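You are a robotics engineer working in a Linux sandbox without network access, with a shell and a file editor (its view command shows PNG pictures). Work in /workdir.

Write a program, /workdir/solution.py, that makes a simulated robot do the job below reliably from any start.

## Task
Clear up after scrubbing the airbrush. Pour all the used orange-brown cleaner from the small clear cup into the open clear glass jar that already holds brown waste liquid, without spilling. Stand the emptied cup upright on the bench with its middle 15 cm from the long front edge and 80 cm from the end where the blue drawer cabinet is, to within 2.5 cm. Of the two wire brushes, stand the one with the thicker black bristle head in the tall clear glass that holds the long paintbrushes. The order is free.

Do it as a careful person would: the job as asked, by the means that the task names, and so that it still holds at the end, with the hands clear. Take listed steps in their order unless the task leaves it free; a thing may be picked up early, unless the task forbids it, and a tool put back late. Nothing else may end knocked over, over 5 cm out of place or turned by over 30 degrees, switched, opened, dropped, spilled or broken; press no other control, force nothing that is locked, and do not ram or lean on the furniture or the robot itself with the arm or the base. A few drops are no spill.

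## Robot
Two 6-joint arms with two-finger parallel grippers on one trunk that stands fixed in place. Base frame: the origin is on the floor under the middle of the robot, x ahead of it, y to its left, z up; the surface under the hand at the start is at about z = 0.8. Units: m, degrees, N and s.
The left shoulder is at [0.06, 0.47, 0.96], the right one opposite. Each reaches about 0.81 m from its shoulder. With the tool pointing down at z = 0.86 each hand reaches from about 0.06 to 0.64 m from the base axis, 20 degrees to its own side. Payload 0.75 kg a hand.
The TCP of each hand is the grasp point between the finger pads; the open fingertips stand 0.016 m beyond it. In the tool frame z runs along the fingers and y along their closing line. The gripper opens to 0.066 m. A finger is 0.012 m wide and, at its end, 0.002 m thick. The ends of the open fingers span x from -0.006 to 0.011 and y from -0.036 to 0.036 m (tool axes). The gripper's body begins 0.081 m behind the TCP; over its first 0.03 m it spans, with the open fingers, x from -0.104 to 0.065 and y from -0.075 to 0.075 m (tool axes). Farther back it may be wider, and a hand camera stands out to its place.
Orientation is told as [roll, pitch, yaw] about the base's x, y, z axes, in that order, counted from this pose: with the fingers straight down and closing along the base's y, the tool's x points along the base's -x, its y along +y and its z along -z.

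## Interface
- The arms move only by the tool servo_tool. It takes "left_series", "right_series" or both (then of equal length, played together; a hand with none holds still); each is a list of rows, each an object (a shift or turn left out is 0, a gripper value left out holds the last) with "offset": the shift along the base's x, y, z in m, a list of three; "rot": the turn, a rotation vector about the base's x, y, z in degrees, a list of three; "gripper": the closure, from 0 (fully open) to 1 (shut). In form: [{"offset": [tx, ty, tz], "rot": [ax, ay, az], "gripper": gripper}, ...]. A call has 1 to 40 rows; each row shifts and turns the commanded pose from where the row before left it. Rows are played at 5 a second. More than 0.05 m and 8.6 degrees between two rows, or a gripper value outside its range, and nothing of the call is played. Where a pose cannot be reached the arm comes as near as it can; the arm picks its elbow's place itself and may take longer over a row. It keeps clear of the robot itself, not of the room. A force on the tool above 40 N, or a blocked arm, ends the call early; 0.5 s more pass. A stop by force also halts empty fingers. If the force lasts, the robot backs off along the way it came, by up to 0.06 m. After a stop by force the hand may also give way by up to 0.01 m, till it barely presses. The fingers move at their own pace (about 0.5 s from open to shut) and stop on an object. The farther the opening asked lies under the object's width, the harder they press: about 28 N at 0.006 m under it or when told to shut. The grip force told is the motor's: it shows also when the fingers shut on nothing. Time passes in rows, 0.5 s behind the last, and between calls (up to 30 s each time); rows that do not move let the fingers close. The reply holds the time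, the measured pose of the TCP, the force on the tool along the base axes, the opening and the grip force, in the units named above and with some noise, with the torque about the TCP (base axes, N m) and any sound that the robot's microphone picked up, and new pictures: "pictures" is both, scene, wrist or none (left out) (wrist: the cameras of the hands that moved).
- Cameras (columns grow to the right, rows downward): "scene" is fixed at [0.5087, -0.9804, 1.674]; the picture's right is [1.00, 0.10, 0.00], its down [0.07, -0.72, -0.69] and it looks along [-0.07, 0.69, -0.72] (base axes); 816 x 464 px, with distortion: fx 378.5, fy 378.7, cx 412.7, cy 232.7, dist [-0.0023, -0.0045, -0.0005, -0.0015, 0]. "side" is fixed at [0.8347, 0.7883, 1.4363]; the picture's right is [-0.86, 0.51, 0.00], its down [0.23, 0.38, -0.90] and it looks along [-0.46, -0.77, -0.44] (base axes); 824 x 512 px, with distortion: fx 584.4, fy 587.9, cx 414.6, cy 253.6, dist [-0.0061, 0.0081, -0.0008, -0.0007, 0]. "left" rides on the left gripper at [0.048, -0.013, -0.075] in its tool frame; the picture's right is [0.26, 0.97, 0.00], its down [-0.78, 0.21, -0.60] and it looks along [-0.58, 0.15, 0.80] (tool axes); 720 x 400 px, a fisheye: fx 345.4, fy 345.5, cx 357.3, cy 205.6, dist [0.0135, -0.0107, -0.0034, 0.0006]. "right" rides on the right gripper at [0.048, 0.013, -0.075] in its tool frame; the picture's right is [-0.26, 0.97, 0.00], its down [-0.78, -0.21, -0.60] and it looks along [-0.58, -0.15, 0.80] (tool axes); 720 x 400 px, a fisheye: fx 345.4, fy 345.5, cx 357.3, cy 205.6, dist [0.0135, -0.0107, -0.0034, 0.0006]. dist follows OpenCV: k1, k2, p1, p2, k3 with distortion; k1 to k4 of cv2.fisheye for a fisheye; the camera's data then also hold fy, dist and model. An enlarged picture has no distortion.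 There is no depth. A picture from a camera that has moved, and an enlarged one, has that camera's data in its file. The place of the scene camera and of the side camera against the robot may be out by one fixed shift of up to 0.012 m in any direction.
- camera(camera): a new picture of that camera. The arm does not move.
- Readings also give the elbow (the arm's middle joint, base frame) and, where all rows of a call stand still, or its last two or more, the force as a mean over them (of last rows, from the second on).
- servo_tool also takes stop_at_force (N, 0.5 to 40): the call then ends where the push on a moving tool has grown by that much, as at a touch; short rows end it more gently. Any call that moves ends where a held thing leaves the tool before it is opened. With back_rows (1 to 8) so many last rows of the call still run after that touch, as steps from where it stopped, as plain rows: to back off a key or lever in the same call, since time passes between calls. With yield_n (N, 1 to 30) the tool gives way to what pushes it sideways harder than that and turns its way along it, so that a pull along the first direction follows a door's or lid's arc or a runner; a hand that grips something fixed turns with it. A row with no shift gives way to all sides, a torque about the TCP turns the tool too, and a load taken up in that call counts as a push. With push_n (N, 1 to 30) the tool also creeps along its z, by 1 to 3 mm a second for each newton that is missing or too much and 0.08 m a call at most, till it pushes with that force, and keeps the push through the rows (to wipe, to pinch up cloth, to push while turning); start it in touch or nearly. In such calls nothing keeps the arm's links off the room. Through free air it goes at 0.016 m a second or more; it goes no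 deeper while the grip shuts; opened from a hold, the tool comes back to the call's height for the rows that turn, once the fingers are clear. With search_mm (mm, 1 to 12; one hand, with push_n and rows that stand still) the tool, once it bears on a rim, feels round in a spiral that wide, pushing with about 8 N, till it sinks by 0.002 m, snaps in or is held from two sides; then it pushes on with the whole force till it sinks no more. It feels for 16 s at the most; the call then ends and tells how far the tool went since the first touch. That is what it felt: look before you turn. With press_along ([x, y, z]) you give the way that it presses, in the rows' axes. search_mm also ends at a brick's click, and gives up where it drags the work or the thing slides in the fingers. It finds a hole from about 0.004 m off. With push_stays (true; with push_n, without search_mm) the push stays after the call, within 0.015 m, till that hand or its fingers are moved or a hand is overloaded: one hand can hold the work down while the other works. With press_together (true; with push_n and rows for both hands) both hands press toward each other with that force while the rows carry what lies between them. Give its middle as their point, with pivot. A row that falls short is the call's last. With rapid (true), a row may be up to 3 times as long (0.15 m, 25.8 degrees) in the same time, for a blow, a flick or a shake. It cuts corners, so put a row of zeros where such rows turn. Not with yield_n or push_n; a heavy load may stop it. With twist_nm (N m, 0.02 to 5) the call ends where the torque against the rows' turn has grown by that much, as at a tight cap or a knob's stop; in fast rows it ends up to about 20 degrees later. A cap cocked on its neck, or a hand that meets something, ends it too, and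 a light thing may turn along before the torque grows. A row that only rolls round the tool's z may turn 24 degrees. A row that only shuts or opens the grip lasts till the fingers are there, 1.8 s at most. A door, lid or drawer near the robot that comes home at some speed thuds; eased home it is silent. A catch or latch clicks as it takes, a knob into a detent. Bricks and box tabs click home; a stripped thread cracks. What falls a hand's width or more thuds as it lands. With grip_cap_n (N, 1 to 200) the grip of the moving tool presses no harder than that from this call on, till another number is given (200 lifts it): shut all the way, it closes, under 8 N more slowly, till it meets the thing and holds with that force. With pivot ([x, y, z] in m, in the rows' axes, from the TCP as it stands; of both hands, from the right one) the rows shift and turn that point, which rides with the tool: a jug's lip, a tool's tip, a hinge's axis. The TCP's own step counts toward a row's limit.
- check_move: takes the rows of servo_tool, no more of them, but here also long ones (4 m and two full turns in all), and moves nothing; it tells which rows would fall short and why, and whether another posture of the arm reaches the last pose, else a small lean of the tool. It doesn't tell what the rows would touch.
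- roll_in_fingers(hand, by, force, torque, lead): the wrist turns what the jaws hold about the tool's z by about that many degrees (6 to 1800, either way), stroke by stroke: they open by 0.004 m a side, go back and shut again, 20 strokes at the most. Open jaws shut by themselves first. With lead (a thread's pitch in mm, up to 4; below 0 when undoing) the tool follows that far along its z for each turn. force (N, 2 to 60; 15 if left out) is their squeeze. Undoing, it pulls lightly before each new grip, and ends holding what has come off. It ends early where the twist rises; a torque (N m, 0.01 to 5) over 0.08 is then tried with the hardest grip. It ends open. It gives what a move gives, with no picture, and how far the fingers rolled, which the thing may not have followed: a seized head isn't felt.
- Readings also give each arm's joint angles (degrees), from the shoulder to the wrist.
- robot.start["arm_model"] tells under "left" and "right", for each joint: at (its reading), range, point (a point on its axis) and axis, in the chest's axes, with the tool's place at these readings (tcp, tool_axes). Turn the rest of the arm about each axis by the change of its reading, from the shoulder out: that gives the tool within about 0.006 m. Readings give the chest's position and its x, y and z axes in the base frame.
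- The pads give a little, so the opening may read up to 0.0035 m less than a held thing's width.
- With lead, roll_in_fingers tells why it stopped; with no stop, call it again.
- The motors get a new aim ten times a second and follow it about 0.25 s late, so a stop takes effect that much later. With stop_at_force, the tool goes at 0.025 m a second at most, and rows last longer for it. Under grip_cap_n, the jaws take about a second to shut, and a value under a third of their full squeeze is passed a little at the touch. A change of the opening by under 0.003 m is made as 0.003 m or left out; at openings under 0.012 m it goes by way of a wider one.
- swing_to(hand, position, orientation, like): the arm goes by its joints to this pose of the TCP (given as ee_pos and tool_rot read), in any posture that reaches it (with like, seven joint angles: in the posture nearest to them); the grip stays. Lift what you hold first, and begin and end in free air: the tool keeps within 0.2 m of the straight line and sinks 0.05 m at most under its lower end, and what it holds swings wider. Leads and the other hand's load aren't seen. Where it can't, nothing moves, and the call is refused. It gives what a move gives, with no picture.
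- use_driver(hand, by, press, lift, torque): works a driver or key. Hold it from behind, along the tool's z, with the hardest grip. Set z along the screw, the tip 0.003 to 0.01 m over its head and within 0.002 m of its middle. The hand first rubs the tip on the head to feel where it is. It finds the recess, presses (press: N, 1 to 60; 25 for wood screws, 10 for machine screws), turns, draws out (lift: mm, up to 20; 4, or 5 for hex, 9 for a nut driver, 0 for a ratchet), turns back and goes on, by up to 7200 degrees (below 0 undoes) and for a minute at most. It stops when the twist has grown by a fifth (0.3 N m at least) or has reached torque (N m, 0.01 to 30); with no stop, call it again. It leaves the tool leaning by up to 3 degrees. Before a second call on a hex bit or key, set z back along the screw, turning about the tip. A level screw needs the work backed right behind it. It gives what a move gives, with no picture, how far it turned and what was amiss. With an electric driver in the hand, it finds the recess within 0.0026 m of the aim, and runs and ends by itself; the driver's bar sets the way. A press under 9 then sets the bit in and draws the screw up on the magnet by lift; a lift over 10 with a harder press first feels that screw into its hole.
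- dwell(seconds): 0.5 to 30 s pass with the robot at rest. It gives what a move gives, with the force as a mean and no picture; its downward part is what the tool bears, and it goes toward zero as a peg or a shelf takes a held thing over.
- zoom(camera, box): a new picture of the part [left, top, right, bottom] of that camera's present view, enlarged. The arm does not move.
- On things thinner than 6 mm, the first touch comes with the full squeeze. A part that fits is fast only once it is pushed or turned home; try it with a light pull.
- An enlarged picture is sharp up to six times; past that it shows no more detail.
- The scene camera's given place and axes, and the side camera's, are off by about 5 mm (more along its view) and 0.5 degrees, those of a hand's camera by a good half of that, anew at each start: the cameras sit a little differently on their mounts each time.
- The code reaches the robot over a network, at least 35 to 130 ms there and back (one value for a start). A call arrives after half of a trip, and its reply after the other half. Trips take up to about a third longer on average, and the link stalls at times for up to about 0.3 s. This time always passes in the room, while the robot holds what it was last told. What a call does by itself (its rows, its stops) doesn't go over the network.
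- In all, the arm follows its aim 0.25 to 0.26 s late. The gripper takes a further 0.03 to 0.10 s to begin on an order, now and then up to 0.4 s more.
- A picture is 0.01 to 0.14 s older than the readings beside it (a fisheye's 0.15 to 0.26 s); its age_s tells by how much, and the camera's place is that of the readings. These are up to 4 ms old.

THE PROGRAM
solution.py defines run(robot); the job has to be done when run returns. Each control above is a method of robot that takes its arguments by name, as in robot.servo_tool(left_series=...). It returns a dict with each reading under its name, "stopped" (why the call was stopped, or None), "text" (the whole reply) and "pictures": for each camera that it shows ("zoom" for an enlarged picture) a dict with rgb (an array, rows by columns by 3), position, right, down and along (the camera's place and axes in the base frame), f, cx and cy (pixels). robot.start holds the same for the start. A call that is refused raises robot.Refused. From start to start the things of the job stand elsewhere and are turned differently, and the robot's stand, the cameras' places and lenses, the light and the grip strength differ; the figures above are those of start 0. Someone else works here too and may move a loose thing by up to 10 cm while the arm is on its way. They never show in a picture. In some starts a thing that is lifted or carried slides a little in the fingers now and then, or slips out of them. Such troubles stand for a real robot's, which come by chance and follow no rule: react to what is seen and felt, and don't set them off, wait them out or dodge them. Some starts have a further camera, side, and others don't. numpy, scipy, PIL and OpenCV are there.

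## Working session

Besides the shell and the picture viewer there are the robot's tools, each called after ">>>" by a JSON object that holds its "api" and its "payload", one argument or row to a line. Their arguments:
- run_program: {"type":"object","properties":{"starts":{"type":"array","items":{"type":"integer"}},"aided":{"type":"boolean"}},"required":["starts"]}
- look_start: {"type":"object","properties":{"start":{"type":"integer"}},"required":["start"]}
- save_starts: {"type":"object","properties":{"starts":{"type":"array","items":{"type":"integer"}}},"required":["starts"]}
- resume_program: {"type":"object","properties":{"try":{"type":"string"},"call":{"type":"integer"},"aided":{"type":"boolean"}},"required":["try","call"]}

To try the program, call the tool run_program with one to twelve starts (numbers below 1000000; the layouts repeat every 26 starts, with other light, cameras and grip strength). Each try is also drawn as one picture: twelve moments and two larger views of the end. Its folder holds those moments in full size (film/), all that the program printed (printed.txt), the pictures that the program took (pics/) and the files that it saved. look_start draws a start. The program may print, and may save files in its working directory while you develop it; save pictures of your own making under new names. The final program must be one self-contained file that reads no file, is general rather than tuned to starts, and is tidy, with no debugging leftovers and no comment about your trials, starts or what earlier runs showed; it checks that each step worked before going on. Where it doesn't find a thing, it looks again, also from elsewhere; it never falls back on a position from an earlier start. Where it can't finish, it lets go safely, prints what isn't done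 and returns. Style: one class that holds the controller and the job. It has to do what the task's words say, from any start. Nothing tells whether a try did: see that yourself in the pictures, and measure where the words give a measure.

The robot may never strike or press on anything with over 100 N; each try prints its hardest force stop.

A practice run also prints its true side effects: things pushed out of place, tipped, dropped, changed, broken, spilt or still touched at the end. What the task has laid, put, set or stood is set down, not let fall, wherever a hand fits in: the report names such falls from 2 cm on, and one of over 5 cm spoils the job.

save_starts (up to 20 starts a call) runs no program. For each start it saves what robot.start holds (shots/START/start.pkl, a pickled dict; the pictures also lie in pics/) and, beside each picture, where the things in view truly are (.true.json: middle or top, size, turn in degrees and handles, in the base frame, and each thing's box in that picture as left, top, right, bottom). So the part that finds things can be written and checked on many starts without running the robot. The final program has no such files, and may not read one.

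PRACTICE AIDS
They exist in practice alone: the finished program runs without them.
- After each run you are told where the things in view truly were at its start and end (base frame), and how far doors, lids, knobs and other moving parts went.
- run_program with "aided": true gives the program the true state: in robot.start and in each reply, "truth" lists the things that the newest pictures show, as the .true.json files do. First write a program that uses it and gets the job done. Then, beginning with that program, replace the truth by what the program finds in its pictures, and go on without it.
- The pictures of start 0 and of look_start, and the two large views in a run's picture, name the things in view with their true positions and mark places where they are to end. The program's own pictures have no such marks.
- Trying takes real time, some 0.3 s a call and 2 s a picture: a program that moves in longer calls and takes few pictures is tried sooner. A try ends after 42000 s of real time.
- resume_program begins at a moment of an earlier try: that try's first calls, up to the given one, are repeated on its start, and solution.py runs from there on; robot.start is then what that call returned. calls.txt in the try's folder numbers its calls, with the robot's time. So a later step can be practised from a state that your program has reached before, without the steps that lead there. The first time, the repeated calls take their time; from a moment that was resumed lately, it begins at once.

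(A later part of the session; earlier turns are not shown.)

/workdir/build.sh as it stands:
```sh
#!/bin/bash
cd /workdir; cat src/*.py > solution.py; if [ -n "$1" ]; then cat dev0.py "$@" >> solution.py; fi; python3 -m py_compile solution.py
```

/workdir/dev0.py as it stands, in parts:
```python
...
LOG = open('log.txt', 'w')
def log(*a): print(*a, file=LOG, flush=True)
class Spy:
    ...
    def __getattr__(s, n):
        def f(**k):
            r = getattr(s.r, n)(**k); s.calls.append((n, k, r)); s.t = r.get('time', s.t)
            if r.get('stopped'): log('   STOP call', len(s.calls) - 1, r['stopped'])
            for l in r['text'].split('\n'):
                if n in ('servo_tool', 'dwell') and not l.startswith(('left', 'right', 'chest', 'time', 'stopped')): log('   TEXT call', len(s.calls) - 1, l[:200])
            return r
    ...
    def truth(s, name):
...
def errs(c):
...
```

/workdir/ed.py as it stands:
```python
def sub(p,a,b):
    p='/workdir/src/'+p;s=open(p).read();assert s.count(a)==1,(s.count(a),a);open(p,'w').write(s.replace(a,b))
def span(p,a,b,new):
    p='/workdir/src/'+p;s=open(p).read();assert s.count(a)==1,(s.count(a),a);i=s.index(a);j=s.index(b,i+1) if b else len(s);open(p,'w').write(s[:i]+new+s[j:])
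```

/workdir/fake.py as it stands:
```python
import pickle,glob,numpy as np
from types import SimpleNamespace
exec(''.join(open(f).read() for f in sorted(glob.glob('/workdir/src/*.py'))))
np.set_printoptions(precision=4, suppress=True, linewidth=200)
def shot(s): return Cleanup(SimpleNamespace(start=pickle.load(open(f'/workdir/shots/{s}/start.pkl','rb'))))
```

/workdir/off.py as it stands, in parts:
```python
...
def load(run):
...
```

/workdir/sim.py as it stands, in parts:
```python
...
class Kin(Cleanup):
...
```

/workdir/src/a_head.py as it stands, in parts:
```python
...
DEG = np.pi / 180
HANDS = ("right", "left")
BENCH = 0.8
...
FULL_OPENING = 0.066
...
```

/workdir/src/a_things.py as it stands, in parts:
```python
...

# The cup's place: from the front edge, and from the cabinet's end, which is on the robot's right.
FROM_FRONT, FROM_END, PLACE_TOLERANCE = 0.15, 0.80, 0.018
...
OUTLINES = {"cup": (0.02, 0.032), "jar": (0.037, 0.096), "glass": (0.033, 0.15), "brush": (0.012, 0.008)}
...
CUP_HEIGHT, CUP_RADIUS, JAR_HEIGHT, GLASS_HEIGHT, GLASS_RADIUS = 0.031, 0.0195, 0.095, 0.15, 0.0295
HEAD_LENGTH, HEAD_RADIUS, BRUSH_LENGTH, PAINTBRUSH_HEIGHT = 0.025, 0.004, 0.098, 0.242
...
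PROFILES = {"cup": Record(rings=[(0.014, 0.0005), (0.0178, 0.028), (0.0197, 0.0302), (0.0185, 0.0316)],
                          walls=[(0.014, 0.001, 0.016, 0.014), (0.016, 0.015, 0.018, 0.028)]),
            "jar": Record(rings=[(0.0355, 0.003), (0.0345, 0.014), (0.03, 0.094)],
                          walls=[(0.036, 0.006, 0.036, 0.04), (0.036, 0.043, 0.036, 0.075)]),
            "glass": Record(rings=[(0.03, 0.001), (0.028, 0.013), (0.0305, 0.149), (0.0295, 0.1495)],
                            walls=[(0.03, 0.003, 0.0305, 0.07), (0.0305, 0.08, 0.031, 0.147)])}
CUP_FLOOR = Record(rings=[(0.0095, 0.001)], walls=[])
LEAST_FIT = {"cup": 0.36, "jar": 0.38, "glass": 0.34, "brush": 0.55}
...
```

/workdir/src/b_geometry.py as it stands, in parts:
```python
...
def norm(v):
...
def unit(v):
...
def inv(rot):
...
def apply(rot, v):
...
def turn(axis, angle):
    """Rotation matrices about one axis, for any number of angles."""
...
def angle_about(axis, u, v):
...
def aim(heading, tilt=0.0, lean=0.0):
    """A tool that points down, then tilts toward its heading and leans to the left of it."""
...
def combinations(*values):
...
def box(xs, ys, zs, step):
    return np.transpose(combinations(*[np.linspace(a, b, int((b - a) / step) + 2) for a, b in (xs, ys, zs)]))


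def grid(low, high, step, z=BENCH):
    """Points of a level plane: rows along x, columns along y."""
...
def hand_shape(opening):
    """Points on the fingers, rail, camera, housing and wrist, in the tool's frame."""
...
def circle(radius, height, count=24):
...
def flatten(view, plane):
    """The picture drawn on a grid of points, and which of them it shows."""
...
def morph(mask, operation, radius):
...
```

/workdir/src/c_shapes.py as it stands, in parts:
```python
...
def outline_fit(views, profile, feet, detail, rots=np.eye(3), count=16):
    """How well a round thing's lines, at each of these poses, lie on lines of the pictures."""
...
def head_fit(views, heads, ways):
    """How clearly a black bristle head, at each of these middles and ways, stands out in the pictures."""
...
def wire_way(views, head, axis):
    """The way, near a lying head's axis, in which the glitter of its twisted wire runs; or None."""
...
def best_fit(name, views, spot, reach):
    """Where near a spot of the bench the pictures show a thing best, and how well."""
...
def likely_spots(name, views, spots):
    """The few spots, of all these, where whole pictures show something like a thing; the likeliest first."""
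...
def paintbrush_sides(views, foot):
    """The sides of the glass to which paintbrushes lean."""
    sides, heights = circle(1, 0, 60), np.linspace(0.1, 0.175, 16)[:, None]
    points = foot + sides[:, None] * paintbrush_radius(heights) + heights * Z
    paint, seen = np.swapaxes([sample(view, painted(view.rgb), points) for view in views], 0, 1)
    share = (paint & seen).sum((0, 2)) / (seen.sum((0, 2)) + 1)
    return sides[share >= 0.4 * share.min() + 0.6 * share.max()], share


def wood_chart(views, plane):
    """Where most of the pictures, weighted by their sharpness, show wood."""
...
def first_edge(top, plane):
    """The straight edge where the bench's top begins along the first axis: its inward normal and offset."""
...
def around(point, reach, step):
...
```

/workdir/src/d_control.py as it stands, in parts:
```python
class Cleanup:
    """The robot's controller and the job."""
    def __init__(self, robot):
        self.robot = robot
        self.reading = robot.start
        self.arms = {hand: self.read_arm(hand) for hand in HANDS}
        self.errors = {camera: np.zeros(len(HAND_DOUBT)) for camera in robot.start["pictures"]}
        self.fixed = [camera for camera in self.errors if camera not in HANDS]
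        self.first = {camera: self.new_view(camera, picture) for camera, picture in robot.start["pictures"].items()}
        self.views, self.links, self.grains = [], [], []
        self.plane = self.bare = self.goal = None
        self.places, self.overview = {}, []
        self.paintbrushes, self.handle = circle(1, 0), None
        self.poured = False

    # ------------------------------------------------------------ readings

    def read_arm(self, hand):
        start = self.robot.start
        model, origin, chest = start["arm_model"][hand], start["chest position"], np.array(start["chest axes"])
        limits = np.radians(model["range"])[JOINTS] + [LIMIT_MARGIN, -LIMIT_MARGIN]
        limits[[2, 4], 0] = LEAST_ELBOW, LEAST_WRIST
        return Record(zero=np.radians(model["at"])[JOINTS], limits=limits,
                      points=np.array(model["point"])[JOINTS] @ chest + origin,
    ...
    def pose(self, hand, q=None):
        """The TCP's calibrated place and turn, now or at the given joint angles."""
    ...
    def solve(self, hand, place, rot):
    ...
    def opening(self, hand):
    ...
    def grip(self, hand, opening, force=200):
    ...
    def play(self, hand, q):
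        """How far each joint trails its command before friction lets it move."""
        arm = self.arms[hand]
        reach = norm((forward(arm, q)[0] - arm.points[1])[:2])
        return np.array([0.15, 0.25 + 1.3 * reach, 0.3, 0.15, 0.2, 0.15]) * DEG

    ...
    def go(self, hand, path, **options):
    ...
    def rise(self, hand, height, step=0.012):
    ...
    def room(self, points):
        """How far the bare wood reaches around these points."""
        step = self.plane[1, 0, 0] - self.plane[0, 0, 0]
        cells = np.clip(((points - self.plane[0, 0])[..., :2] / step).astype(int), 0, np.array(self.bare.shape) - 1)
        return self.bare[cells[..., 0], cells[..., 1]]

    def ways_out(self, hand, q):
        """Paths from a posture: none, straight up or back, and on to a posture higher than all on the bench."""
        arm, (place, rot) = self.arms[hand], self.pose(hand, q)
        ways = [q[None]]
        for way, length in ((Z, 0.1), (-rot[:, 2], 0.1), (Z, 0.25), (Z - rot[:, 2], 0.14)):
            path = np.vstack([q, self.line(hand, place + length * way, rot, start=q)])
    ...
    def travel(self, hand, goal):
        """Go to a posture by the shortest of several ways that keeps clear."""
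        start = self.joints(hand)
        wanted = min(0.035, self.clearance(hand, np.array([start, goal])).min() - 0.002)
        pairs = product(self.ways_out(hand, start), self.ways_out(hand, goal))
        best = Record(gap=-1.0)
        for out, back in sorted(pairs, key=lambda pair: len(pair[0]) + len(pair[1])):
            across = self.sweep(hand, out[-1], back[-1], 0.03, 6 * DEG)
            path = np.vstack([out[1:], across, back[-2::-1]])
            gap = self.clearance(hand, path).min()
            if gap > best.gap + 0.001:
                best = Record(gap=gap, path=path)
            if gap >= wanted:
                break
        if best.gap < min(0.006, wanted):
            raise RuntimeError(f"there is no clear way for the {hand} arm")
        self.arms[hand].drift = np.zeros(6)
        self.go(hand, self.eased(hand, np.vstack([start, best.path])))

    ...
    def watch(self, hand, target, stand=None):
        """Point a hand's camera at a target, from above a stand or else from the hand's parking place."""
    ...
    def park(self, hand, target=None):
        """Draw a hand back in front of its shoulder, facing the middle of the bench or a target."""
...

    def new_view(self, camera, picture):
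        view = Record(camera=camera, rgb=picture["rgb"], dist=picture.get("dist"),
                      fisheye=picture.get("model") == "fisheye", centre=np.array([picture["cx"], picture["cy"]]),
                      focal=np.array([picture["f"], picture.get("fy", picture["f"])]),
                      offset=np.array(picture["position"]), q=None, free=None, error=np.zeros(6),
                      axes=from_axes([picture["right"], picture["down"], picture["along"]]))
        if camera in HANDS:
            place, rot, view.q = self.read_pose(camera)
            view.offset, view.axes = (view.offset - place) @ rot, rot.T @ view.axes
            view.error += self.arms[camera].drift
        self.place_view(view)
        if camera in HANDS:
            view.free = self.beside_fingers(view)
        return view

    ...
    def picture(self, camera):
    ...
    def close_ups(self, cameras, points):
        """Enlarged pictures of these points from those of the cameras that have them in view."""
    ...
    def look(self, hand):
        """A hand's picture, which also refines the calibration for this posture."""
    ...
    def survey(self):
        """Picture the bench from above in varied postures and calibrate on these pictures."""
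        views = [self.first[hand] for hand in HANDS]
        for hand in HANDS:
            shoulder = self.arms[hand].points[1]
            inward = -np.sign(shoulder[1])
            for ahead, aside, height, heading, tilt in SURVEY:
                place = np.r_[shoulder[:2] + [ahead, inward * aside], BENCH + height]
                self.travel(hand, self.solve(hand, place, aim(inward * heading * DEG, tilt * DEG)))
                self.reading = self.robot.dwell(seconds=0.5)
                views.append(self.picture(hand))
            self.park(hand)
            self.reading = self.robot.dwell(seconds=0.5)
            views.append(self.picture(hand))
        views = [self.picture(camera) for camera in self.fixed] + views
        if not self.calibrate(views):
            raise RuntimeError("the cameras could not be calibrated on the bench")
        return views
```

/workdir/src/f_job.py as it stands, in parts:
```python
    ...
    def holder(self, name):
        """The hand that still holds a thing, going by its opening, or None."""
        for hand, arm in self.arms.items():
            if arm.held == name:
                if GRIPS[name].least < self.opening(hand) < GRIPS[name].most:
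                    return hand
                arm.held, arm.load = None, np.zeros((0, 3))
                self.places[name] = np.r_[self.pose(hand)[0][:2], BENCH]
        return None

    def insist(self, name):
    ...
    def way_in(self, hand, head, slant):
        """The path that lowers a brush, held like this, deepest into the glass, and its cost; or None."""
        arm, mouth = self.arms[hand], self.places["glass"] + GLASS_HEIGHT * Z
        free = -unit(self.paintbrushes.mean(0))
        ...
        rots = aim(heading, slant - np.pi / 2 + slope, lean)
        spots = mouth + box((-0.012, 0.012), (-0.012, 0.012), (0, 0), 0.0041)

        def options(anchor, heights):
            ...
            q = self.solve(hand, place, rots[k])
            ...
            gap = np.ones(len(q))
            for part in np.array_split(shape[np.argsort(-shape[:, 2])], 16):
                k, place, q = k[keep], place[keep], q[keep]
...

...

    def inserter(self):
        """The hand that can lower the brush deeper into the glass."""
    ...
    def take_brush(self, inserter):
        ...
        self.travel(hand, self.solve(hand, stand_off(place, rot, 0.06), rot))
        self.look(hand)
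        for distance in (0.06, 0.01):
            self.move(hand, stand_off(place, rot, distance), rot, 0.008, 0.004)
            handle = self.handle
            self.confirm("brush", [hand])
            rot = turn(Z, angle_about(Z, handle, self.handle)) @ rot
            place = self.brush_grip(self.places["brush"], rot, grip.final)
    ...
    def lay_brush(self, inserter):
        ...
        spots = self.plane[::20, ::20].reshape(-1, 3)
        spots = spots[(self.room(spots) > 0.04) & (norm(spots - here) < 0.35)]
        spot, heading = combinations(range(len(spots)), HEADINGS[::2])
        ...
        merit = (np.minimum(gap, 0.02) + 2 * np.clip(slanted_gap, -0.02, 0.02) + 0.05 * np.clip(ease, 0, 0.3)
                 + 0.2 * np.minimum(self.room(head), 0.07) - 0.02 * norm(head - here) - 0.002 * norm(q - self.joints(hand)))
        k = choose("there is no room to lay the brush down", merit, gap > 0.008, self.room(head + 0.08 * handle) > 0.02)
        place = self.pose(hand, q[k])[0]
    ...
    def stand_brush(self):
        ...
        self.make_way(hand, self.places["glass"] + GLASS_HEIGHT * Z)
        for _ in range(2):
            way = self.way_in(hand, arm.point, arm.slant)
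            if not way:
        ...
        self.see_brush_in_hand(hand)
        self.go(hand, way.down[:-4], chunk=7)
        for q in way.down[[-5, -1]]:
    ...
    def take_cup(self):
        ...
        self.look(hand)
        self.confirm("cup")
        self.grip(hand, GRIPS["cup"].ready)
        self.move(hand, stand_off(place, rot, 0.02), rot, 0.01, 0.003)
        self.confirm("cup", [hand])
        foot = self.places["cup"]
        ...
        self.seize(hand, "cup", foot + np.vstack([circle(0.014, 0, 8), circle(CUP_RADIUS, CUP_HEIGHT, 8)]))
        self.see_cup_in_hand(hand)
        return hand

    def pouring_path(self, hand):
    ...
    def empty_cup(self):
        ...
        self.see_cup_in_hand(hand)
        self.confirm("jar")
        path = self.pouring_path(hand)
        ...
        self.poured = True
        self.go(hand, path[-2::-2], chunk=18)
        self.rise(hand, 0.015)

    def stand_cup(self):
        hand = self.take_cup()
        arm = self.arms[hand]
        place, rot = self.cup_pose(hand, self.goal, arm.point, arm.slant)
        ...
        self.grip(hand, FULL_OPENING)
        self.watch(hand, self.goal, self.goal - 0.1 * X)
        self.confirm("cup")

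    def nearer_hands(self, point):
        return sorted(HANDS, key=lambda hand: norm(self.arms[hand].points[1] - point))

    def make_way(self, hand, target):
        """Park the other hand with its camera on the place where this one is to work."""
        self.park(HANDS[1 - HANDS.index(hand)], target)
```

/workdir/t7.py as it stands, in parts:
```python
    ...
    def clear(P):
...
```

View /workdir/v/a.png

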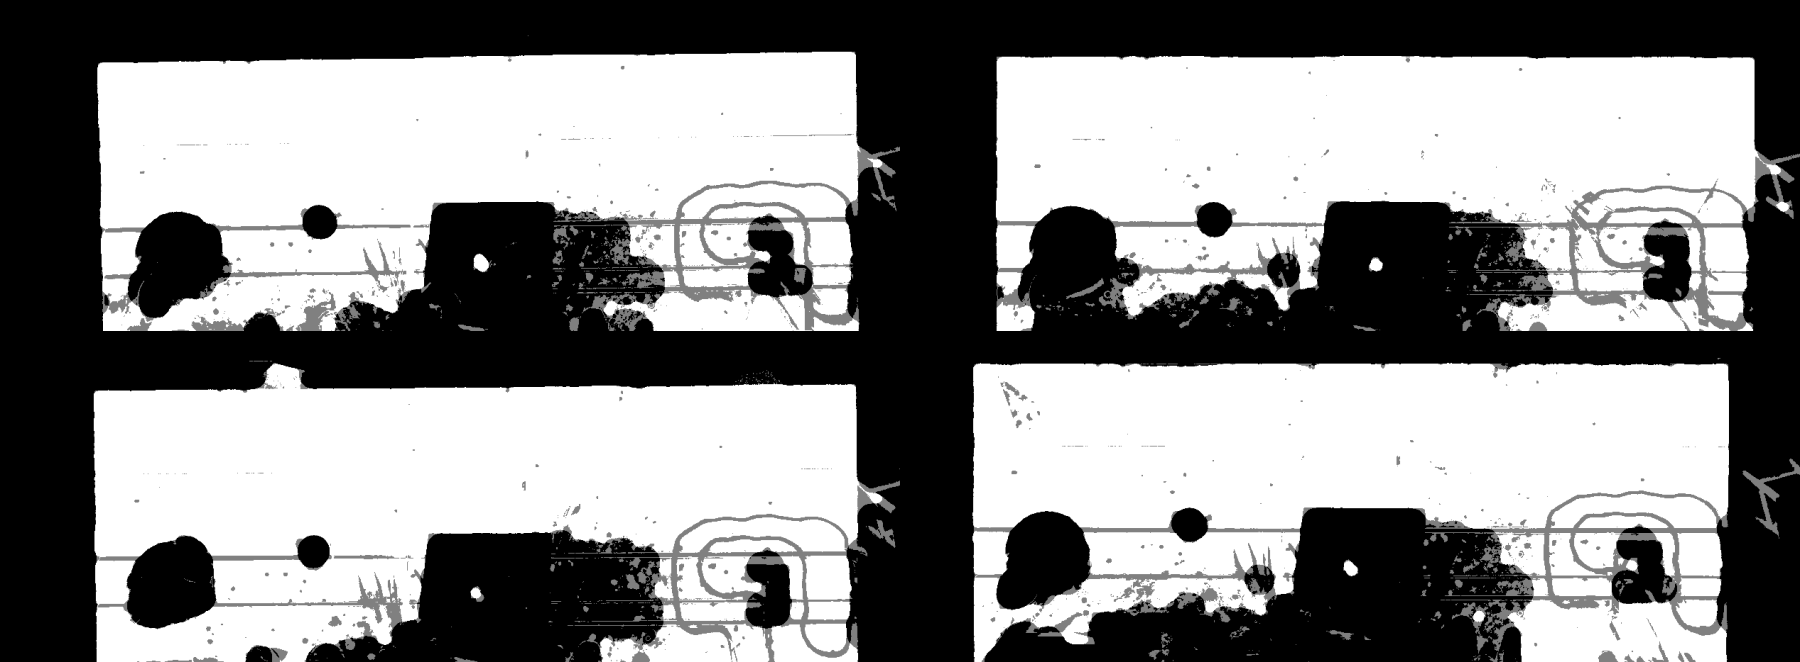

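```bash
cd /workdir && python3 - <<'E'
from ed import *
sub('a_things.py','''# The cup's place''','''# The colour of the bench's wood, to which every camera is balanced, and the part that is searched.
WOOD = np.array([1.42, 1.0, 0.53])
WORKSPACE = (0.2, -0.6), (0.79, 0.5)

# The cup's place''')
sub('c_shapes.py','''    share = (paint & seen).sum((0, 2)) / (seen.sum((0, 2)) + 1)
    return sides[share >= 0.4 * share.min() + 0.6 * share.max()], share
''','''    weight = seen.sum(-1) + 1e-3
    share = np.exp((np.log((paint & seen).sum(-1) / weight + 0.1) * weight).sum(0) / weight.sum(0))
    return sides[share >= (share.min() + share.max()) / 2]
''')
span('d_control.py','        self.first = {','    # ------------------------------------------------------------ readings','''        self.tints = dict.fromkeys(self.errors, 1.0)
        self.first = {camera: self.balance(camera, picture) for camera, picture in robot.start["pictures"].items()}
        self.views, self.links, self.grains = [], [], []
        self.plane = self.bare = self.goal = None
        self.places, self.missing = {}, []
        self.paintbrushes, self.handle = circle(1, 0), X

''')
sub('d_control.py','''    def new_view(self, camera, picture):
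        view = Record(camera=camera, rgb=picture["rgb"], dist=picture.get("dist"),
''','''    def balance(self, camera, picture):
        """Take a camera's colour cast from the bare wood in front of the robot; return the picture without it."""
        image, seen = flatten(self.new_view(camera, picture), grid((0.28, -0.5), (0.48, 0.5), 0.004))
        if seen.sum() > 500:
            tint = WOOD / (np.median(image[seen], 0) + 1)
            self.tints[camera] = np.clip(tint / tint.min(), 1, 1.35)
        return self.new_view(camera, picture)

    def new_view(self, camera, picture):
        rgb = np.minimum(picture["rgb"] * self.tints[camera], 255).astype(np.uint8)
        view = Record(camera=camera, rgb=rgb, dist=picture.get("dist"),
''')
sub('d_control.py','''        return self.bare[cells[..., 0], cells[..., 1]]
''','''        return self.bare[cells[..., 0], cells[..., 1]]

    def elbow_room(self, points):
        """How far these points are from the end of the bare wood and from the things of the job."""
        return reduce(np.minimum, [norm(points - place) - OUTLINES[name][0] for name, place in self.places.items()],
                      self.room(points))
''')
sub('d_control.py','''            self.park(hand)
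            self.reading = self.robot.dwell(seconds=0.5)
''','''            self.park(hand)
            self.reading = self.robot.dwell(seconds=0.5)
''')
open('src/e_find.py','w').write('''
    # ------------------------------------------------------------ finding things

    def take_stock(self):
        """Calibrate, chart the bench, and find the things of the job."""
        views = self.survey()
        step = self.plane[1, 0, 0] - self.plane[0, 0, 0]
        wood = wood_chart(views, self.plane)
        top = morph(morph(wood, cv2.MORPH_OPEN, 0.009 / step), cv2.MORPH_CLOSE, 0.03 / step)
        normals, offsets = zip(first_edge(top, self.plane), first_edge(top.T, self.plane.swapaxes(0, 1)))
        self.goal = np.r_[np.linalg.solve(normals, np.add(offsets, [FROM_FRONT, FROM_END])), BENCH]
        _, patches, sizes, _ = cv2.connectedComponentsWithStats(morph(~wood, cv2.MORPH_OPEN, 1).astype(np.uint8))
        bare = (patches == 0) | (sizes[patches, cv2.CC_STAT_AREA] * step ** 2 < 0.0005)
        self.bare = cv2.distanceTransform(bare.astype(np.uint8), cv2.DIST_L2, 3) * step
        self.missing = ["jar", "glass", "cup", "brush"]
        for name in self.missing[:]:
            self.locate(name, views, grid(*WORKSPACE, 0.005).reshape(-1, 3))

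    def examine(self, name, spot, hand=None):
        """Measure a thing near a spot in enlarged pictures, or None; a working hand's camera counts most."""
        radius, height = OUTLINES[name]
        radius = 0.05 if name == "brush" else radius + 0.012
        views = self.close_ups(self.errors, spot + np.vstack([circle(radius, 0), circle(radius, 1.2 * height)]))
        if len(views) < 2:
            return None
        fits = [best_fit(name, [view], spot, 0.014) for view in views]
        spots, scores = np.array([fit.spot for fit in fits]), np.array([fit.score for fit in fits])
        sights = unit(spot + height / 2 * Z - [view.place for view in views])
        agree = norm(np.cross(spots[:, None] - spots, sights)) < 0.008
        support = np.sort(agree * scores)[:, -2:].mean(-1)
        if support.max() < LEAST_FIT[name]:
            return None
        trust = agree[np.argmax(support + 0.01 * (agree @ scores))] * np.clip(scores / LEAST_FIT[name] - 0.8, 0, 0.4)
        trust *= [8 if view.camera == hand else 1 for view in views]
        weights = trust[:, None, None] * (np.eye(2) - sights[:, :2, None] * sights[:, None, :2])
        place = np.r_[np.linalg.solve(weights.sum(0), apply(weights, spots[:, :2]).sum(0)), BENCH]
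        return Record(place=place, axis=fits[trust.argmax()].axis, views=[views[k] for k in np.flatnonzero(trust)])

    def locate(self, name, views, spots):
        """Try the spots where these pictures suggest a missing thing; tell whether it was at one of them."""
        for other, place in self.places.items():
            if other not in self.missing:
                spots = spots[norm(spots - place) > OUTLINES[other][0] + 0.005]
        for spot in likely_spots(name, views, spots)[:3]:
            found = self.examine(name, spot)
            if found and name == "brush":
                self.handle = wire_way(found.views, found.place, found.axis)
            if found and name == "glass":
                self.paintbrushes = paintbrush_sides(views + found.views, found.place)
            if found and (name != "brush" or self.handle is not None):
                self.places[name] = found.place
                self.missing.remove(name)
                return True
        return False

    def look_round(self, target, stands):
        """Whole pictures of a place from all cameras, and from the hands above each of these stands."""
        views = []
        for hand in HANDS:
            self.park(hand, target)
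        for hand in [hand for hand in HANDS if self.arms[hand].held != "cup"]:
            for stand in stands:
                self.watch(hand, target, stand)
                views.append(self.look(hand))
            self.park(hand, target)
        return views + [self.look(hand) for hand in HANDS] + [self.picture(camera) for camera in self.fixed]

    def find(self, name):
        """Search for a missing thing: near where it was last, then from other places and all over the bench."""
        low, high = np.array(WORKSPACE)
        spots = grid(low, high, 0.005).reshape(-1, 3)
        centre = self.places.get(name, spots.mean(0))
        for reach, stands in ((0.16, circle(0.12, 0, 2)), (0.25, circle(0.2, 0, 3)), (1.5, circle(0.3, 0, 4))):
            if self.locate(name, self.look_round(centre, centre + stands), spots[norm(spots - centre) < reach]):
                return
        raise RuntimeError(f"the {name} is nowhere to be seen")

    def lose(self, name):
        if name not in self.missing:
            self.missing.append(name)

    def confirm(self, name, hand):
        """Check that a thing is still where it was, and refine its place for this hand."""
        found = self.examine(name, self.places[name], hand)
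        if not found or norm(found.place - self.places[name]) > 0.012:
            self.lose(name)
            raise RuntimeError(f"the {name} is no longer where it was")
        self.places[name] = found.place
        if name == "brush":
            wire = wire_way(found.views, found.place, found.axis)
            if wire is not None and wire @ self.handle > np.cos(25 * DEG):
                self.handle = wire
            elif abs(found.axis @ self.handle) < np.cos(25 * DEG):
                self.lose(name)
                raise RuntimeError("the brush has turned")

    def see_cup_in_hand(self, hand):
        """Measure how the cup sits in the fingers; tell whether its floor shows, as it does when empty."""
        self.insist("cup")
        arm, (place, rot) = self.arms[hand], self.pose(hand)
        views = self.close_ups([hand], place + rot @ arm.load.mean(0) + box(*[(-0.025, 0.025)] * 3, 1))
        for view in views:
            view.free = None
        known = best = np.r_[arm.point, arm.slant]
        for step in (0.002, 0.001, 0.0005):
            seats = best + np.transpose(combinations(*[range(-3, 4)] * 4)) * step * [1, 1, 1, 40]
            rots = rot @ inv(aim(0.0, seats[:, 3]))
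            feet = place + seats[:, :3] @ rot.T - CUP_HEIGHT * rots[..., 2]
            score = outline_fit(views, PROFILES["cup"], feet, step / 2, rots)[0].sum(0)
            k = np.argmax(score - 0.045 * norm((seats - known) / [0.01, 0.005, 0.01, 0.4]) ** 2)
            best = seats[k]
        if score[k] > 0.3:
            arm.point, arm.slant = best[:3], best[3]
        return outline_fit(views, CUP_FLOOR, feet[k] + box(*[(-0.002, 0.002)] * 3, 0.0007), 0.0003, rots[k])[0].max() > 0.6

    def see_brush_in_hand(self, hand):
        self.insist("brush")

    def see_brush_in_glass(self, hand):
        """Look for the upright brush's head in the glass: from where the hand is, then from above."""
        glass = self.places["glass"]
        heads = box((-0.024, 0.024), (-0.024, 0.024), (0.08, 0.102), 0.002)
        heads = heads[norm(heads[:, :2]) < GLASS_RADIUS - HEAD_RADIUS]
        for stand in [None, *(glass + circle(0.04, 0, 3))]:
            if stand is not None:
                self.watch(hand, glass + 0.1 * Z, stand)
            views = self.close_ups(self.errors, glass + 1.5 * heads - 0.045 * Z)
            if views and head_fit(views, glass + heads, unit(heads * [1.5, 1.5, 1]))[0].max() > LEAST_FIT["brush"]:
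                return
        self.lose("brush")
        raise RuntimeError("the brush does not show in the glass")
''')
sub('f_job.py','''                self.places[name] = np.r_[self.pose(hand)[0][:2], BENCH]
''','''                self.places[name] = np.r_[self.pose(hand)[0][:2], BENCH]
                self.lose(name)
''')
sub('f_job.py','''            self.confirm("brush", [hand])
            rot''','''            self.confirm("brush", hand)
            rot''')
sub('f_job.py','''        self.confirm("brush", [hand])
''','''        self.confirm("brush", hand)
''')
span('f_job.py','''        for _ in range(2):
            way = self.way_in''','        self.go(hand, way.down[:-4]','''        self.confirm("glass", hand)
        self.travel(hand, self.plan_way_in(hand).over[0])
        self.look(hand)
        self.confirm("glass", hand)
        self.see_brush_in_hand(hand)
        way = self.plan_way_in(hand)
        self.travel(hand, way.over[0])
        self.go(hand, way.over)
        glass = self.places["glass"]
        self.confirm("glass", hand)
        self.see_brush_in_hand(hand)
''')
sub('f_job.py','''        glass = self.places["glass"]
''','')
sub('f_job.py','''        arm = self.arms[hand]
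        self.make_way(hand, self.places["glass"] + GLASS_HEIGHT * Z)''','''        self.make_way(hand, self.places["glass"] + GLASS_HEIGHT / 2 * Z)''')
sub('f_job.py','''    def inserter(self):''','''    def plan_way_in(self, hand):
        way = self.way_in(hand, self.arms[hand].point, self.arms[hand].slant)
        if not way:
            raise RuntimeError("there is no clear way into the glass")
        return way

    def inserter(self):''')
sub('f_job.py','''        self.confirm("cup")
        self.grip''','''        self.confirm("cup", hand)
        self.grip''')
sub('f_job.py','self.confirm("cup", [hand])','self.confirm("cup", hand)')
sub('f_job.py','''        self.see_cup_in_hand(hand)
        self.confirm("jar")
''','''        self.look(hand)
        self.see_cup_in_hand(hand)
        self.confirm("jar", hand)
''')
sub('f_job.py','self.confirm("jar")','self.confirm("jar", hand)')
span('f_job.py','''        self.see_cup_in_hand(hand)
        self.poured''','    def stand_cup','''        self.go(hand, path[-2::-2], chunk=18)
        self.rise(hand, 0.015)
        if not self.see_cup_in_hand(hand):
            raise RuntimeError("the cup does not look empty")

''')
span('f_job.py','''        self.watch(hand, self.goal, self.goal - 0.1 * X)''',None,'''        self.watch(hand, self.goal, self.goal - 0.1 * X)
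        self.look(hand)
        self.confirm("cup", hand)
        if norm(self.places["cup"] - self.goal) > PLACE_TOLERANCE:
            raise RuntimeError("the cup stands beside its place")

    # ------------------------------------------------------------ the whole job

    def nearer_hands(self, point):
        return sorted(HANDS, key=lambda hand: norm(self.arms[hand].points[1] - point))

    def make_way(self, hand, target):
        """Park the other hand with its camera on the place where this one is to work."""
        other = HANDS[1 - HANDS.index(hand)]
        self.park(other, target)
        self.look(other)

    def back_off(self):
        """After a trouble: note what has left the hands, and lift empty fingers off the bench."""
        for hand, arm in self.arms.items():
            if arm.held:
                self.holder(arm.held)
            height = self.pose(hand)[0][2] - BENCH
            if not arm.held and height < 0.06:
                self.grip(hand, self.opening(hand) + 0.012)
                self.rise(hand, 0.07 - height)

    def attempt(self, step, tries):
        """Do a step; after a trouble, back off, find what has gone missing and try again."""
        for count in range(tries):
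            try:
                if count:
                    self.back_off()
                for name in self.missing[:]:
                    self.find(name)
                step()
                return True
            except (RuntimeError, self.robot.Refused) as trouble:
                print(f"Trouble: {trouble}.")
        return False

    def clear_hands(self):
        for hand in HANDS:
            self.park(hand)
            self.grip(hand, FULL_OPENING)

    def run(self):
        ready = self.attempt(self.take_stock, 2)
        done = {"standing the brush in the glass": ready and self.attempt(self.stand_brush, 6),
                "emptying the cup": ready and self.attempt(self.empty_cup, 5),
                "standing the cup at its place": ready and self.attempt(self.stand_cup, 4)}
        done["clearing the hands"] = self.attempt(self.clear_hands, 2)
        left = [part for part, finished in done.items() if not finished]
        print("Not done: " + "; ".join(left) + "." if left else "The job is done.")


def run(robot):
    Cleanup(robot).run()
''')
sub('d_control.py','''        self.arms[hand].drift = np.zeros(6)
        self.go(hand, self.eased''','''        if norm(goal - start) > 25 * DEG:
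            self.arms[hand].drift = np.zeros(6)
        self.go(hand, self.eased''')
E
cat sim.py
```

```text
# kinematic stand-in for the robot, to test planning offline
from fake import *
import json,sys,time,traceback
class Kin(Cleanup):
    def __init__(c,s,rng=None):
        st=pickle.load(open(f'shots/{s}/start.pkl','rb'));c.q=None;c.w={h:.066 for h in HANDS}
        super().__init__(SimpleNamespace(start=st,dwell=lambda **k:st,Refused=KeyError));c.q={h:c.read_pose(h)[2] for h in HANDS};T={}
        for f in glob.glob(f'shots/{s}/pics/*.true.json'):
            for t in json.load(open(f))['things']: T[t['name']]=t
        top=np.array(T['front bench strip']['top']);c.goal=top+.01*X;d=top-[.38,-.15,.8];c.rows=0;c.out=[];c.high=0
        c.places={'cup':np.array([.667,-.152,.8])+d,'brush':np.array([.448,-.05,.8])+d,'jar':np.r_[T['waste jar']['centre'][:2],.8],'glass':np.r_[T['tall glass']['centre'][:2],.8]};c.handle=-X;yaw=T['tall glass']['yaw']
        if rng:
            n=rng.choice(list(c.places));c.out.append(n)
            while 1:
                p=c.places[n]+turn(Z,rng.uniform(0,7))@X*rng.uniform(.04,.1)
                if p[0]>.29+d[0]+(.07 if n=='brush' else 0) and p[0]<(.72 if n=='cup' else .53)+d[0] and all(norm(p-o)>.08 for k,o in c.places.items() if k!=n) and (n=='brush' or norm(p-c.goal)>.08): break
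            c.places[n]=p
            if n=='glass': yaw=rng.uniform(0,360)
            if n=='brush': c.handle=turn(Z,rng.uniform(0,7))@X
        c.paintbrushes=turn(Z,(yaw+np.array([18,49,97,134])[:,None]+[-5,5]).ravel()*DEG)@X
        c.plane=grid((.12,-1.1),(.82,.8),.0015);P=c.plane-d;m=(P[...,0]>.24)&(P[...,0]<.545)&(P[...,1]>-.95)&(P[...,1]<.65)
        for n in('jar','glass'): m&=norm(c.plane-c.places[n])>.036
        c.bare=cv2.distanceTransform(m.astype(np.uint8),cv2.DIST_L2,3)*.0015
    def joints(c,h): return c.q[h] if c.q else c.read_pose(h)[2]
    def opening(c,h): return c.w[h]
    def grip(c,h,o,force=200): c.w[h]=o or (.035 if force==6 else .0076)
    def follow(c,h,path,chunk=12,**k): c.q[h]=path[-1];c.rows+=len(path)
    def look(c,h): pass
    def confirm(c,*a,**k): pass
    def see_cup_in_hand(c,h): pass
    def see_brush_in_hand(c,h): pass
    def see_brush_in_glass(c,*h): return True
    def seize(c,h,n,sh):
        R=c.pose(h)[1];c.out.append(f'{h[0]}:{n} tilt {np.arcsin(-R[2,0])/DEG:.0f} lean {np.arcsin(R[2,1])/DEG:.0f} hd {angle_about(Z,Y,R[:,1])/DEG:.0f} gap {c.clearance(h,c.q[h],["bench",n])*1e3:.0f}');super().seize(h,n,sh)
    def release(c,h,spot):
        p,R=c.pose(h)
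        c.out.append(f'fall {(p+R@c.arms[h].load[-1])[2]*100-81.3:.1f} gap {c.glass_gap(c.body(h,c.q[h],.0135)).min()*1e3:.1f}' if spot is c.places['glass'] else f'at {spot[:2].round(2)}');super().release(h,spot)
if __name__=='__main__':
    rng=np.random.default_rng(int(sys.argv[1])) if int(sys.argv[1]) else None
    for s in map(int,sys.argv[2:]) if sys.argv[2:] else range(26):
        c=Kin(s,rng);t=time.time()
        for h in HANDS: c.park(h)
        for f in (c.stand_brush,c.empty_cup,c.stand_cup):
            try: f()
            except RuntimeError as e:
                c.out.append('FAIL '+str(e)+' '+'/'.join(x.name for x in traceback.extract_tb(e.__traceback__)[1:]))
                for a in c.arms.values():
                    if a.held=='brush': a.held=None;a.load=np.zeros((0,3))
        print(s,' | '.join(c.out),c.rows,f'{time.time()-t:.0f}s',flush=True)
```

```bash
cd /workdir && python3 - <<'E'
from ed import *
sub('f_job.py','(self.room(spots) > 0.04)','(self.elbow_room(spots) > 0.04)')
sub('f_job.py','np.minimum(self.room(head), 0.07)','np.minimum(self.elbow_room(head), 0.07)')
sub('f_job.py','self.room(head + 0.08 * handle)','self.elbow_room(head + 0.08 * handle)')
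s=open('sim.py').read().replace("def see_cup_in_hand(c,h): pass","def see_cup_in_hand(c,h): return True").replace("        for n in('jar','glass'): m&=norm(c.plane-c.places[n])>.036\n","")
s+="    import resource;print('MB',resource.getrusage(0).ru_maxrss/1e3)\n"
open('sim.py','w').write(s)
E
cat > exp7.py <<'E'
NAMES = {'cup': 'small plastic cup', 'jar': 'waste jar', 'glass': 'tall glass', 'brush': 'big cleaning brush'}
NOSIDE = True
def at(c): return f'[{len(c.robot.calls) - 1} t{c.robot.t:.0f}]'
def true_place(c, name):
    t = c.robot.truth(NAMES[name])
    if not t: return np.zeros(3), X, {'yaw': 0, 'tilt': 0, 'centre': np.zeros(3), 'foot_top_z': 0}
    p = np.r_[t['centre'][:2], BENCH]; d = turn(Z, (t['yaw'] - 90) * DEG) @ X
    if name == 'brush': p = p - .0355 * d
    return p, d, t
def wrap(owner, name, after=None, before=None):
    f = owner[name] if isinstance(owner, dict) else getattr(owner, name)
    def g(*a, **k):
        if before: before(*a, **k)
        r = f(*a, **k)
        if after: after(r, *a, **k)
        return r
    owner.__setitem__(name, g) if isinstance(owner, dict) else setattr(owner, name, g)
FITS = []; CUR = []
wrap(globals(), 'best_fit', lambda r, n, V, *a: FITS.append((V[0].camera[:2] if len(V) == 1 else len(V), r)))
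def flush(p):
    o = ' | '.join(f'{k} {((f.spot - p)[:2] * 1e3).round()} {f.score:.2f}' for k, f in FITS); FITS.clear(); return o
wrap(globals(), 'likely_spots', lambda r, n, *a: log(at(CUR[0]), 'likely', n, flush(true_place(CUR[0], n)[0])))
def ex(r, c, n, spot, hand=None):
    p = true_place(c, n)[0]; log(at(c), 'examine', n, hand, ((spot - p)[:2] * 1e3).round(), '->', r and ((r.place - p)[:2] * 1e3).round(), ':', flush(p))
wrap(Cleanup, 'examine', ex)
wrap(globals(), 'wire_way', lambda r, V, h, a: log('     wire', r is not None and round(angle_about(Z, true_place(CUR[0], 'brush')[1], r) / DEG)))
wrap(globals(), 'paintbrush_sides', lambda r, *a: log('     sides', np.sort((angle_about(Z, X, r) / DEG - true_place(CUR[0], 'glass')[2]['yaw'] + 20) % 360 - 20).round().astype(int)))
LAST = {}
wrap(globals(), 'outline_fit', lambda r, V, P, *a, **k: LAST.__setitem__(id(P), r[0].max()))
wrap(globals(), 'head_fit', lambda r, V, *a: LAST.__setitem__('head', {v.camera: round(x, 2) for v, x in zip(V, r[0].max(1))}))
def intool(c, h, n):
    p, R = c.pose(h); t = true_place(c, n)[2]; return f'{((t["centre"] - p) @ R * 1e3).round()} tilt {t["tilt"]} z {t["foot_top_z"]} w {c.opening(h)}'
wrap(Cleanup, 'see_cup_in_hand', lambda r, c, h: log(at(c), 'cup in hand', (c.arms[h].point * 1e3).round(1), round(c.arms[h].slant / DEG), f'{LAST[id(PROFILES["cup"])]:.2f} floor {LAST[id(CUP_FLOOR)]:.2f}', intool(c, h, 'cup')))
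def bih(r, c, h):
    p, R = c.pose(h); c.close_ups([h], p + R @ c.arms[h].point + box(*[(-.015, .015)] * 3, 1)); log(at(c), 'brush in hand', (c.arms[h].point * 1e3).round(1), round(c.arms[h].slant / DEG), intool(c, h, 'brush'))
wrap(Cleanup, 'see_brush_in_hand', bih)
wrap(Cleanup, 'see_brush_in_glass', lambda r, c, h: log(at(c), 'in glass', LAST['head'], true_place(c, 'brush')[2]))
wrap(Cleanup, 'seize', lambda r, c, h, n, s: log(at(c), 'seized', h, n, intool(c, h, n)))
wrap(Cleanup, 'release', None, lambda c, h, s: log(at(c), 'release', h, intool(c, h, c.arms[h].held)))
_print = print
def print(*a, **k):
    if 'file' not in k and CUR:
        e = sys.exc_info()[1]; _print(at(CUR[0]), 'PRINT', *a, '/'.join(x.name for x in traceback.extract_tb(e.__traceback__)[1:] if x.name != 'g') if e else '', file=LOG, flush=True)
    _print(*a, **k)
def run(robot):
    spy = Spy(robot); t = time.time()
    if NOSIDE: spy.start = {**spy.start, 'pictures': {k: v for k, v in spy.start['pictures'].items() if k != 'side'}}
    try: CUR[:] = [Cleanup(spy)]; CUR[0].run()
    except Exception: log(traceback.format_exc()); _print(traceback.format_exc()[-400:])
    finally:
        import resource
        errs(CUR[0]); log('real', time.time() - t, 'cpu', time.process_time(), 'MB', resource.getrusage(0).ru_maxrss / 1e3, 'goal', CUR[0].goal)
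        if not hasattr(robot, 'replay'): pickle.dump(spy.calls, open('calls.pkl', 'wb'))
E
python3 - <<'E'
s=open('/workdir/dev0.py').read()
s=s.replace("s.calls.append((n, k, r));","s.calls.append((n, k, {**r, 'pictures': {c: {**p, 'rgb': None} for c, p in r.get('pictures', {}).items()}}));")
open('/workdir/dev0.py','w').write(s)
s=open('/workdir/exp7.py').read().replace("if not hasattr(robot, 'replay')","if type(robot).__name__ != 'Replay'");open('/workdir/exp7.py','w').write(s)
E
python3 sim.py 0 0 1 4 8 16 19 21; ./build.sh exp7.py; df -h /workdir | tail -1
```

```text
0 r:brush tilt 0 lean -0 hd 180 gap 14 | at [ 0.39 -0.05] | r:brush tilt 45 lean 0 hd 120 gap 25 | fall 4.5 gap 3.6 | r:cup tilt 42 lean 0 hd 30 gap 9 | at [ 0.39 -0.15] 533 5s
1 r:brush tilt -9 lean 0 hd 180 gap 36 | at [ 0.39 -0.05] | l:brush tilt 45 lean 0 hd -20 gap 25 | fall 4.7 gap 4.6 | r:cup tilt 42 lean 0 hd 30 gap 9 | at [ 0.39 -0.1 ] 673 7s
4 l:brush tilt 0 lean 0 hd -180 gap 69 | at [ 0.3  -0.02] | l:brush tilt 45 lean -0 hd -120 gap 25 | fall 5.4 gap 5.2 | r:cup tilt 42 lean 0 hd 30 gap 9 | at [ 0.34 -0.1 ] 567 5s
8 r:brush tilt 0 lean 0 hd -180 gap 69 | at [ 0.36 -0.02] | l:brush tilt 45 lean 0 hd 0 gap 25 | fall 4.7 gap 4.0 | r:cup tilt 42 lean -0 hd 10 gap 9 | at [ 0.34 -0.15] 662 8s
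16 r:brush tilt 45 lean -0 hd 12 gap 10 | at [ 0.33 -0.08] | l:brush tilt 45 lean 0 hd -20 gap 25 | fall 4.7 gap 4.4 | r:cup tilt 42 lean 0 hd 30 gap 9 | at [ 0.34 -0.1 ] 625 10s
19 l:brush tilt -36 lean -0 hd -168 gap 14 | at [0.33 0.13] | r:brush tilt 45 lean -0 hd 40 gap 23 | fall 4.6 gap 4.3 | r:cup tilt 42 lean -0 hd 10 gap 9 | at [ 0.34 -0.15] 625 9s
21 r:brush tilt 9 lean 6 hd -12 gap 7 | at [ 0.39 -0.08] | l:brush tilt 45 lean 0 hd -20 gap 25 | fall 4.7 gap 4.4 | r:cup tilt 42 lean 0 hd 30 gap 9 | at [ 0.39 -0.1 ] 646 10s
MB 805.248
/dev/vda        252G  3.7G   78G   5% /
```

```bash
cd /workdir && cat > t18.py <<'E'
from sim import *
import tracemalloc,resource
print(resource.getrusage(0).ru_maxrss/1e3)
tracemalloc.start()
c=Kin(16)
for n in 'way_in plan_brush_grip lay_brush pouring_path cup_pose travel carry'.split():
    def mk(n,f):
        def g(*a,**k):
            tracemalloc.reset_peak();r=f(*a,**k);p=tracemalloc.get_traced_memory()[1]/1e6
            if p>80:print(n,p)
            return r
        return g
    setattr(Kin,n,mk(n,getattr(Kin,n)))
for h in HANDS:c.park(h)
c.stand_brush();c.empty_cup();c.stand_cup();print(resource.getrusage(0).ru_maxrss/1e3,len(hand_shape(.01)))
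E
python3 t18.py
```

```text
84.84
way_in 266.2466
way_in 701.444057
way_in 701.548632
way_in 701.553488
796.696 353
```

```bash
cd /workdir && python3 - <<'E'
from ed import *
sub('b_geometry.py','int((b - a) / step) + 2) for a, b','int(np.ceil((b - a) / step)) + 1) for a, b')
sub('f_job.py','spots = mouth + box((-0.012, 0.012), (-0.012, 0.012), (0, 0), 0.0041)','spots = around(mouth, 0.012, 0.004)')
sub('f_job.py','np.argsort(-shape[:, 2])], 16)','np.argsort(-shape[:, 2])], 36)')
E
python3 t18.py; ./build.sh exp7.py
```

```text
84.608
way_in 81.593965
way_in 180.158942
way_in 180.26184
way_in 180.266326
276.572 332
```

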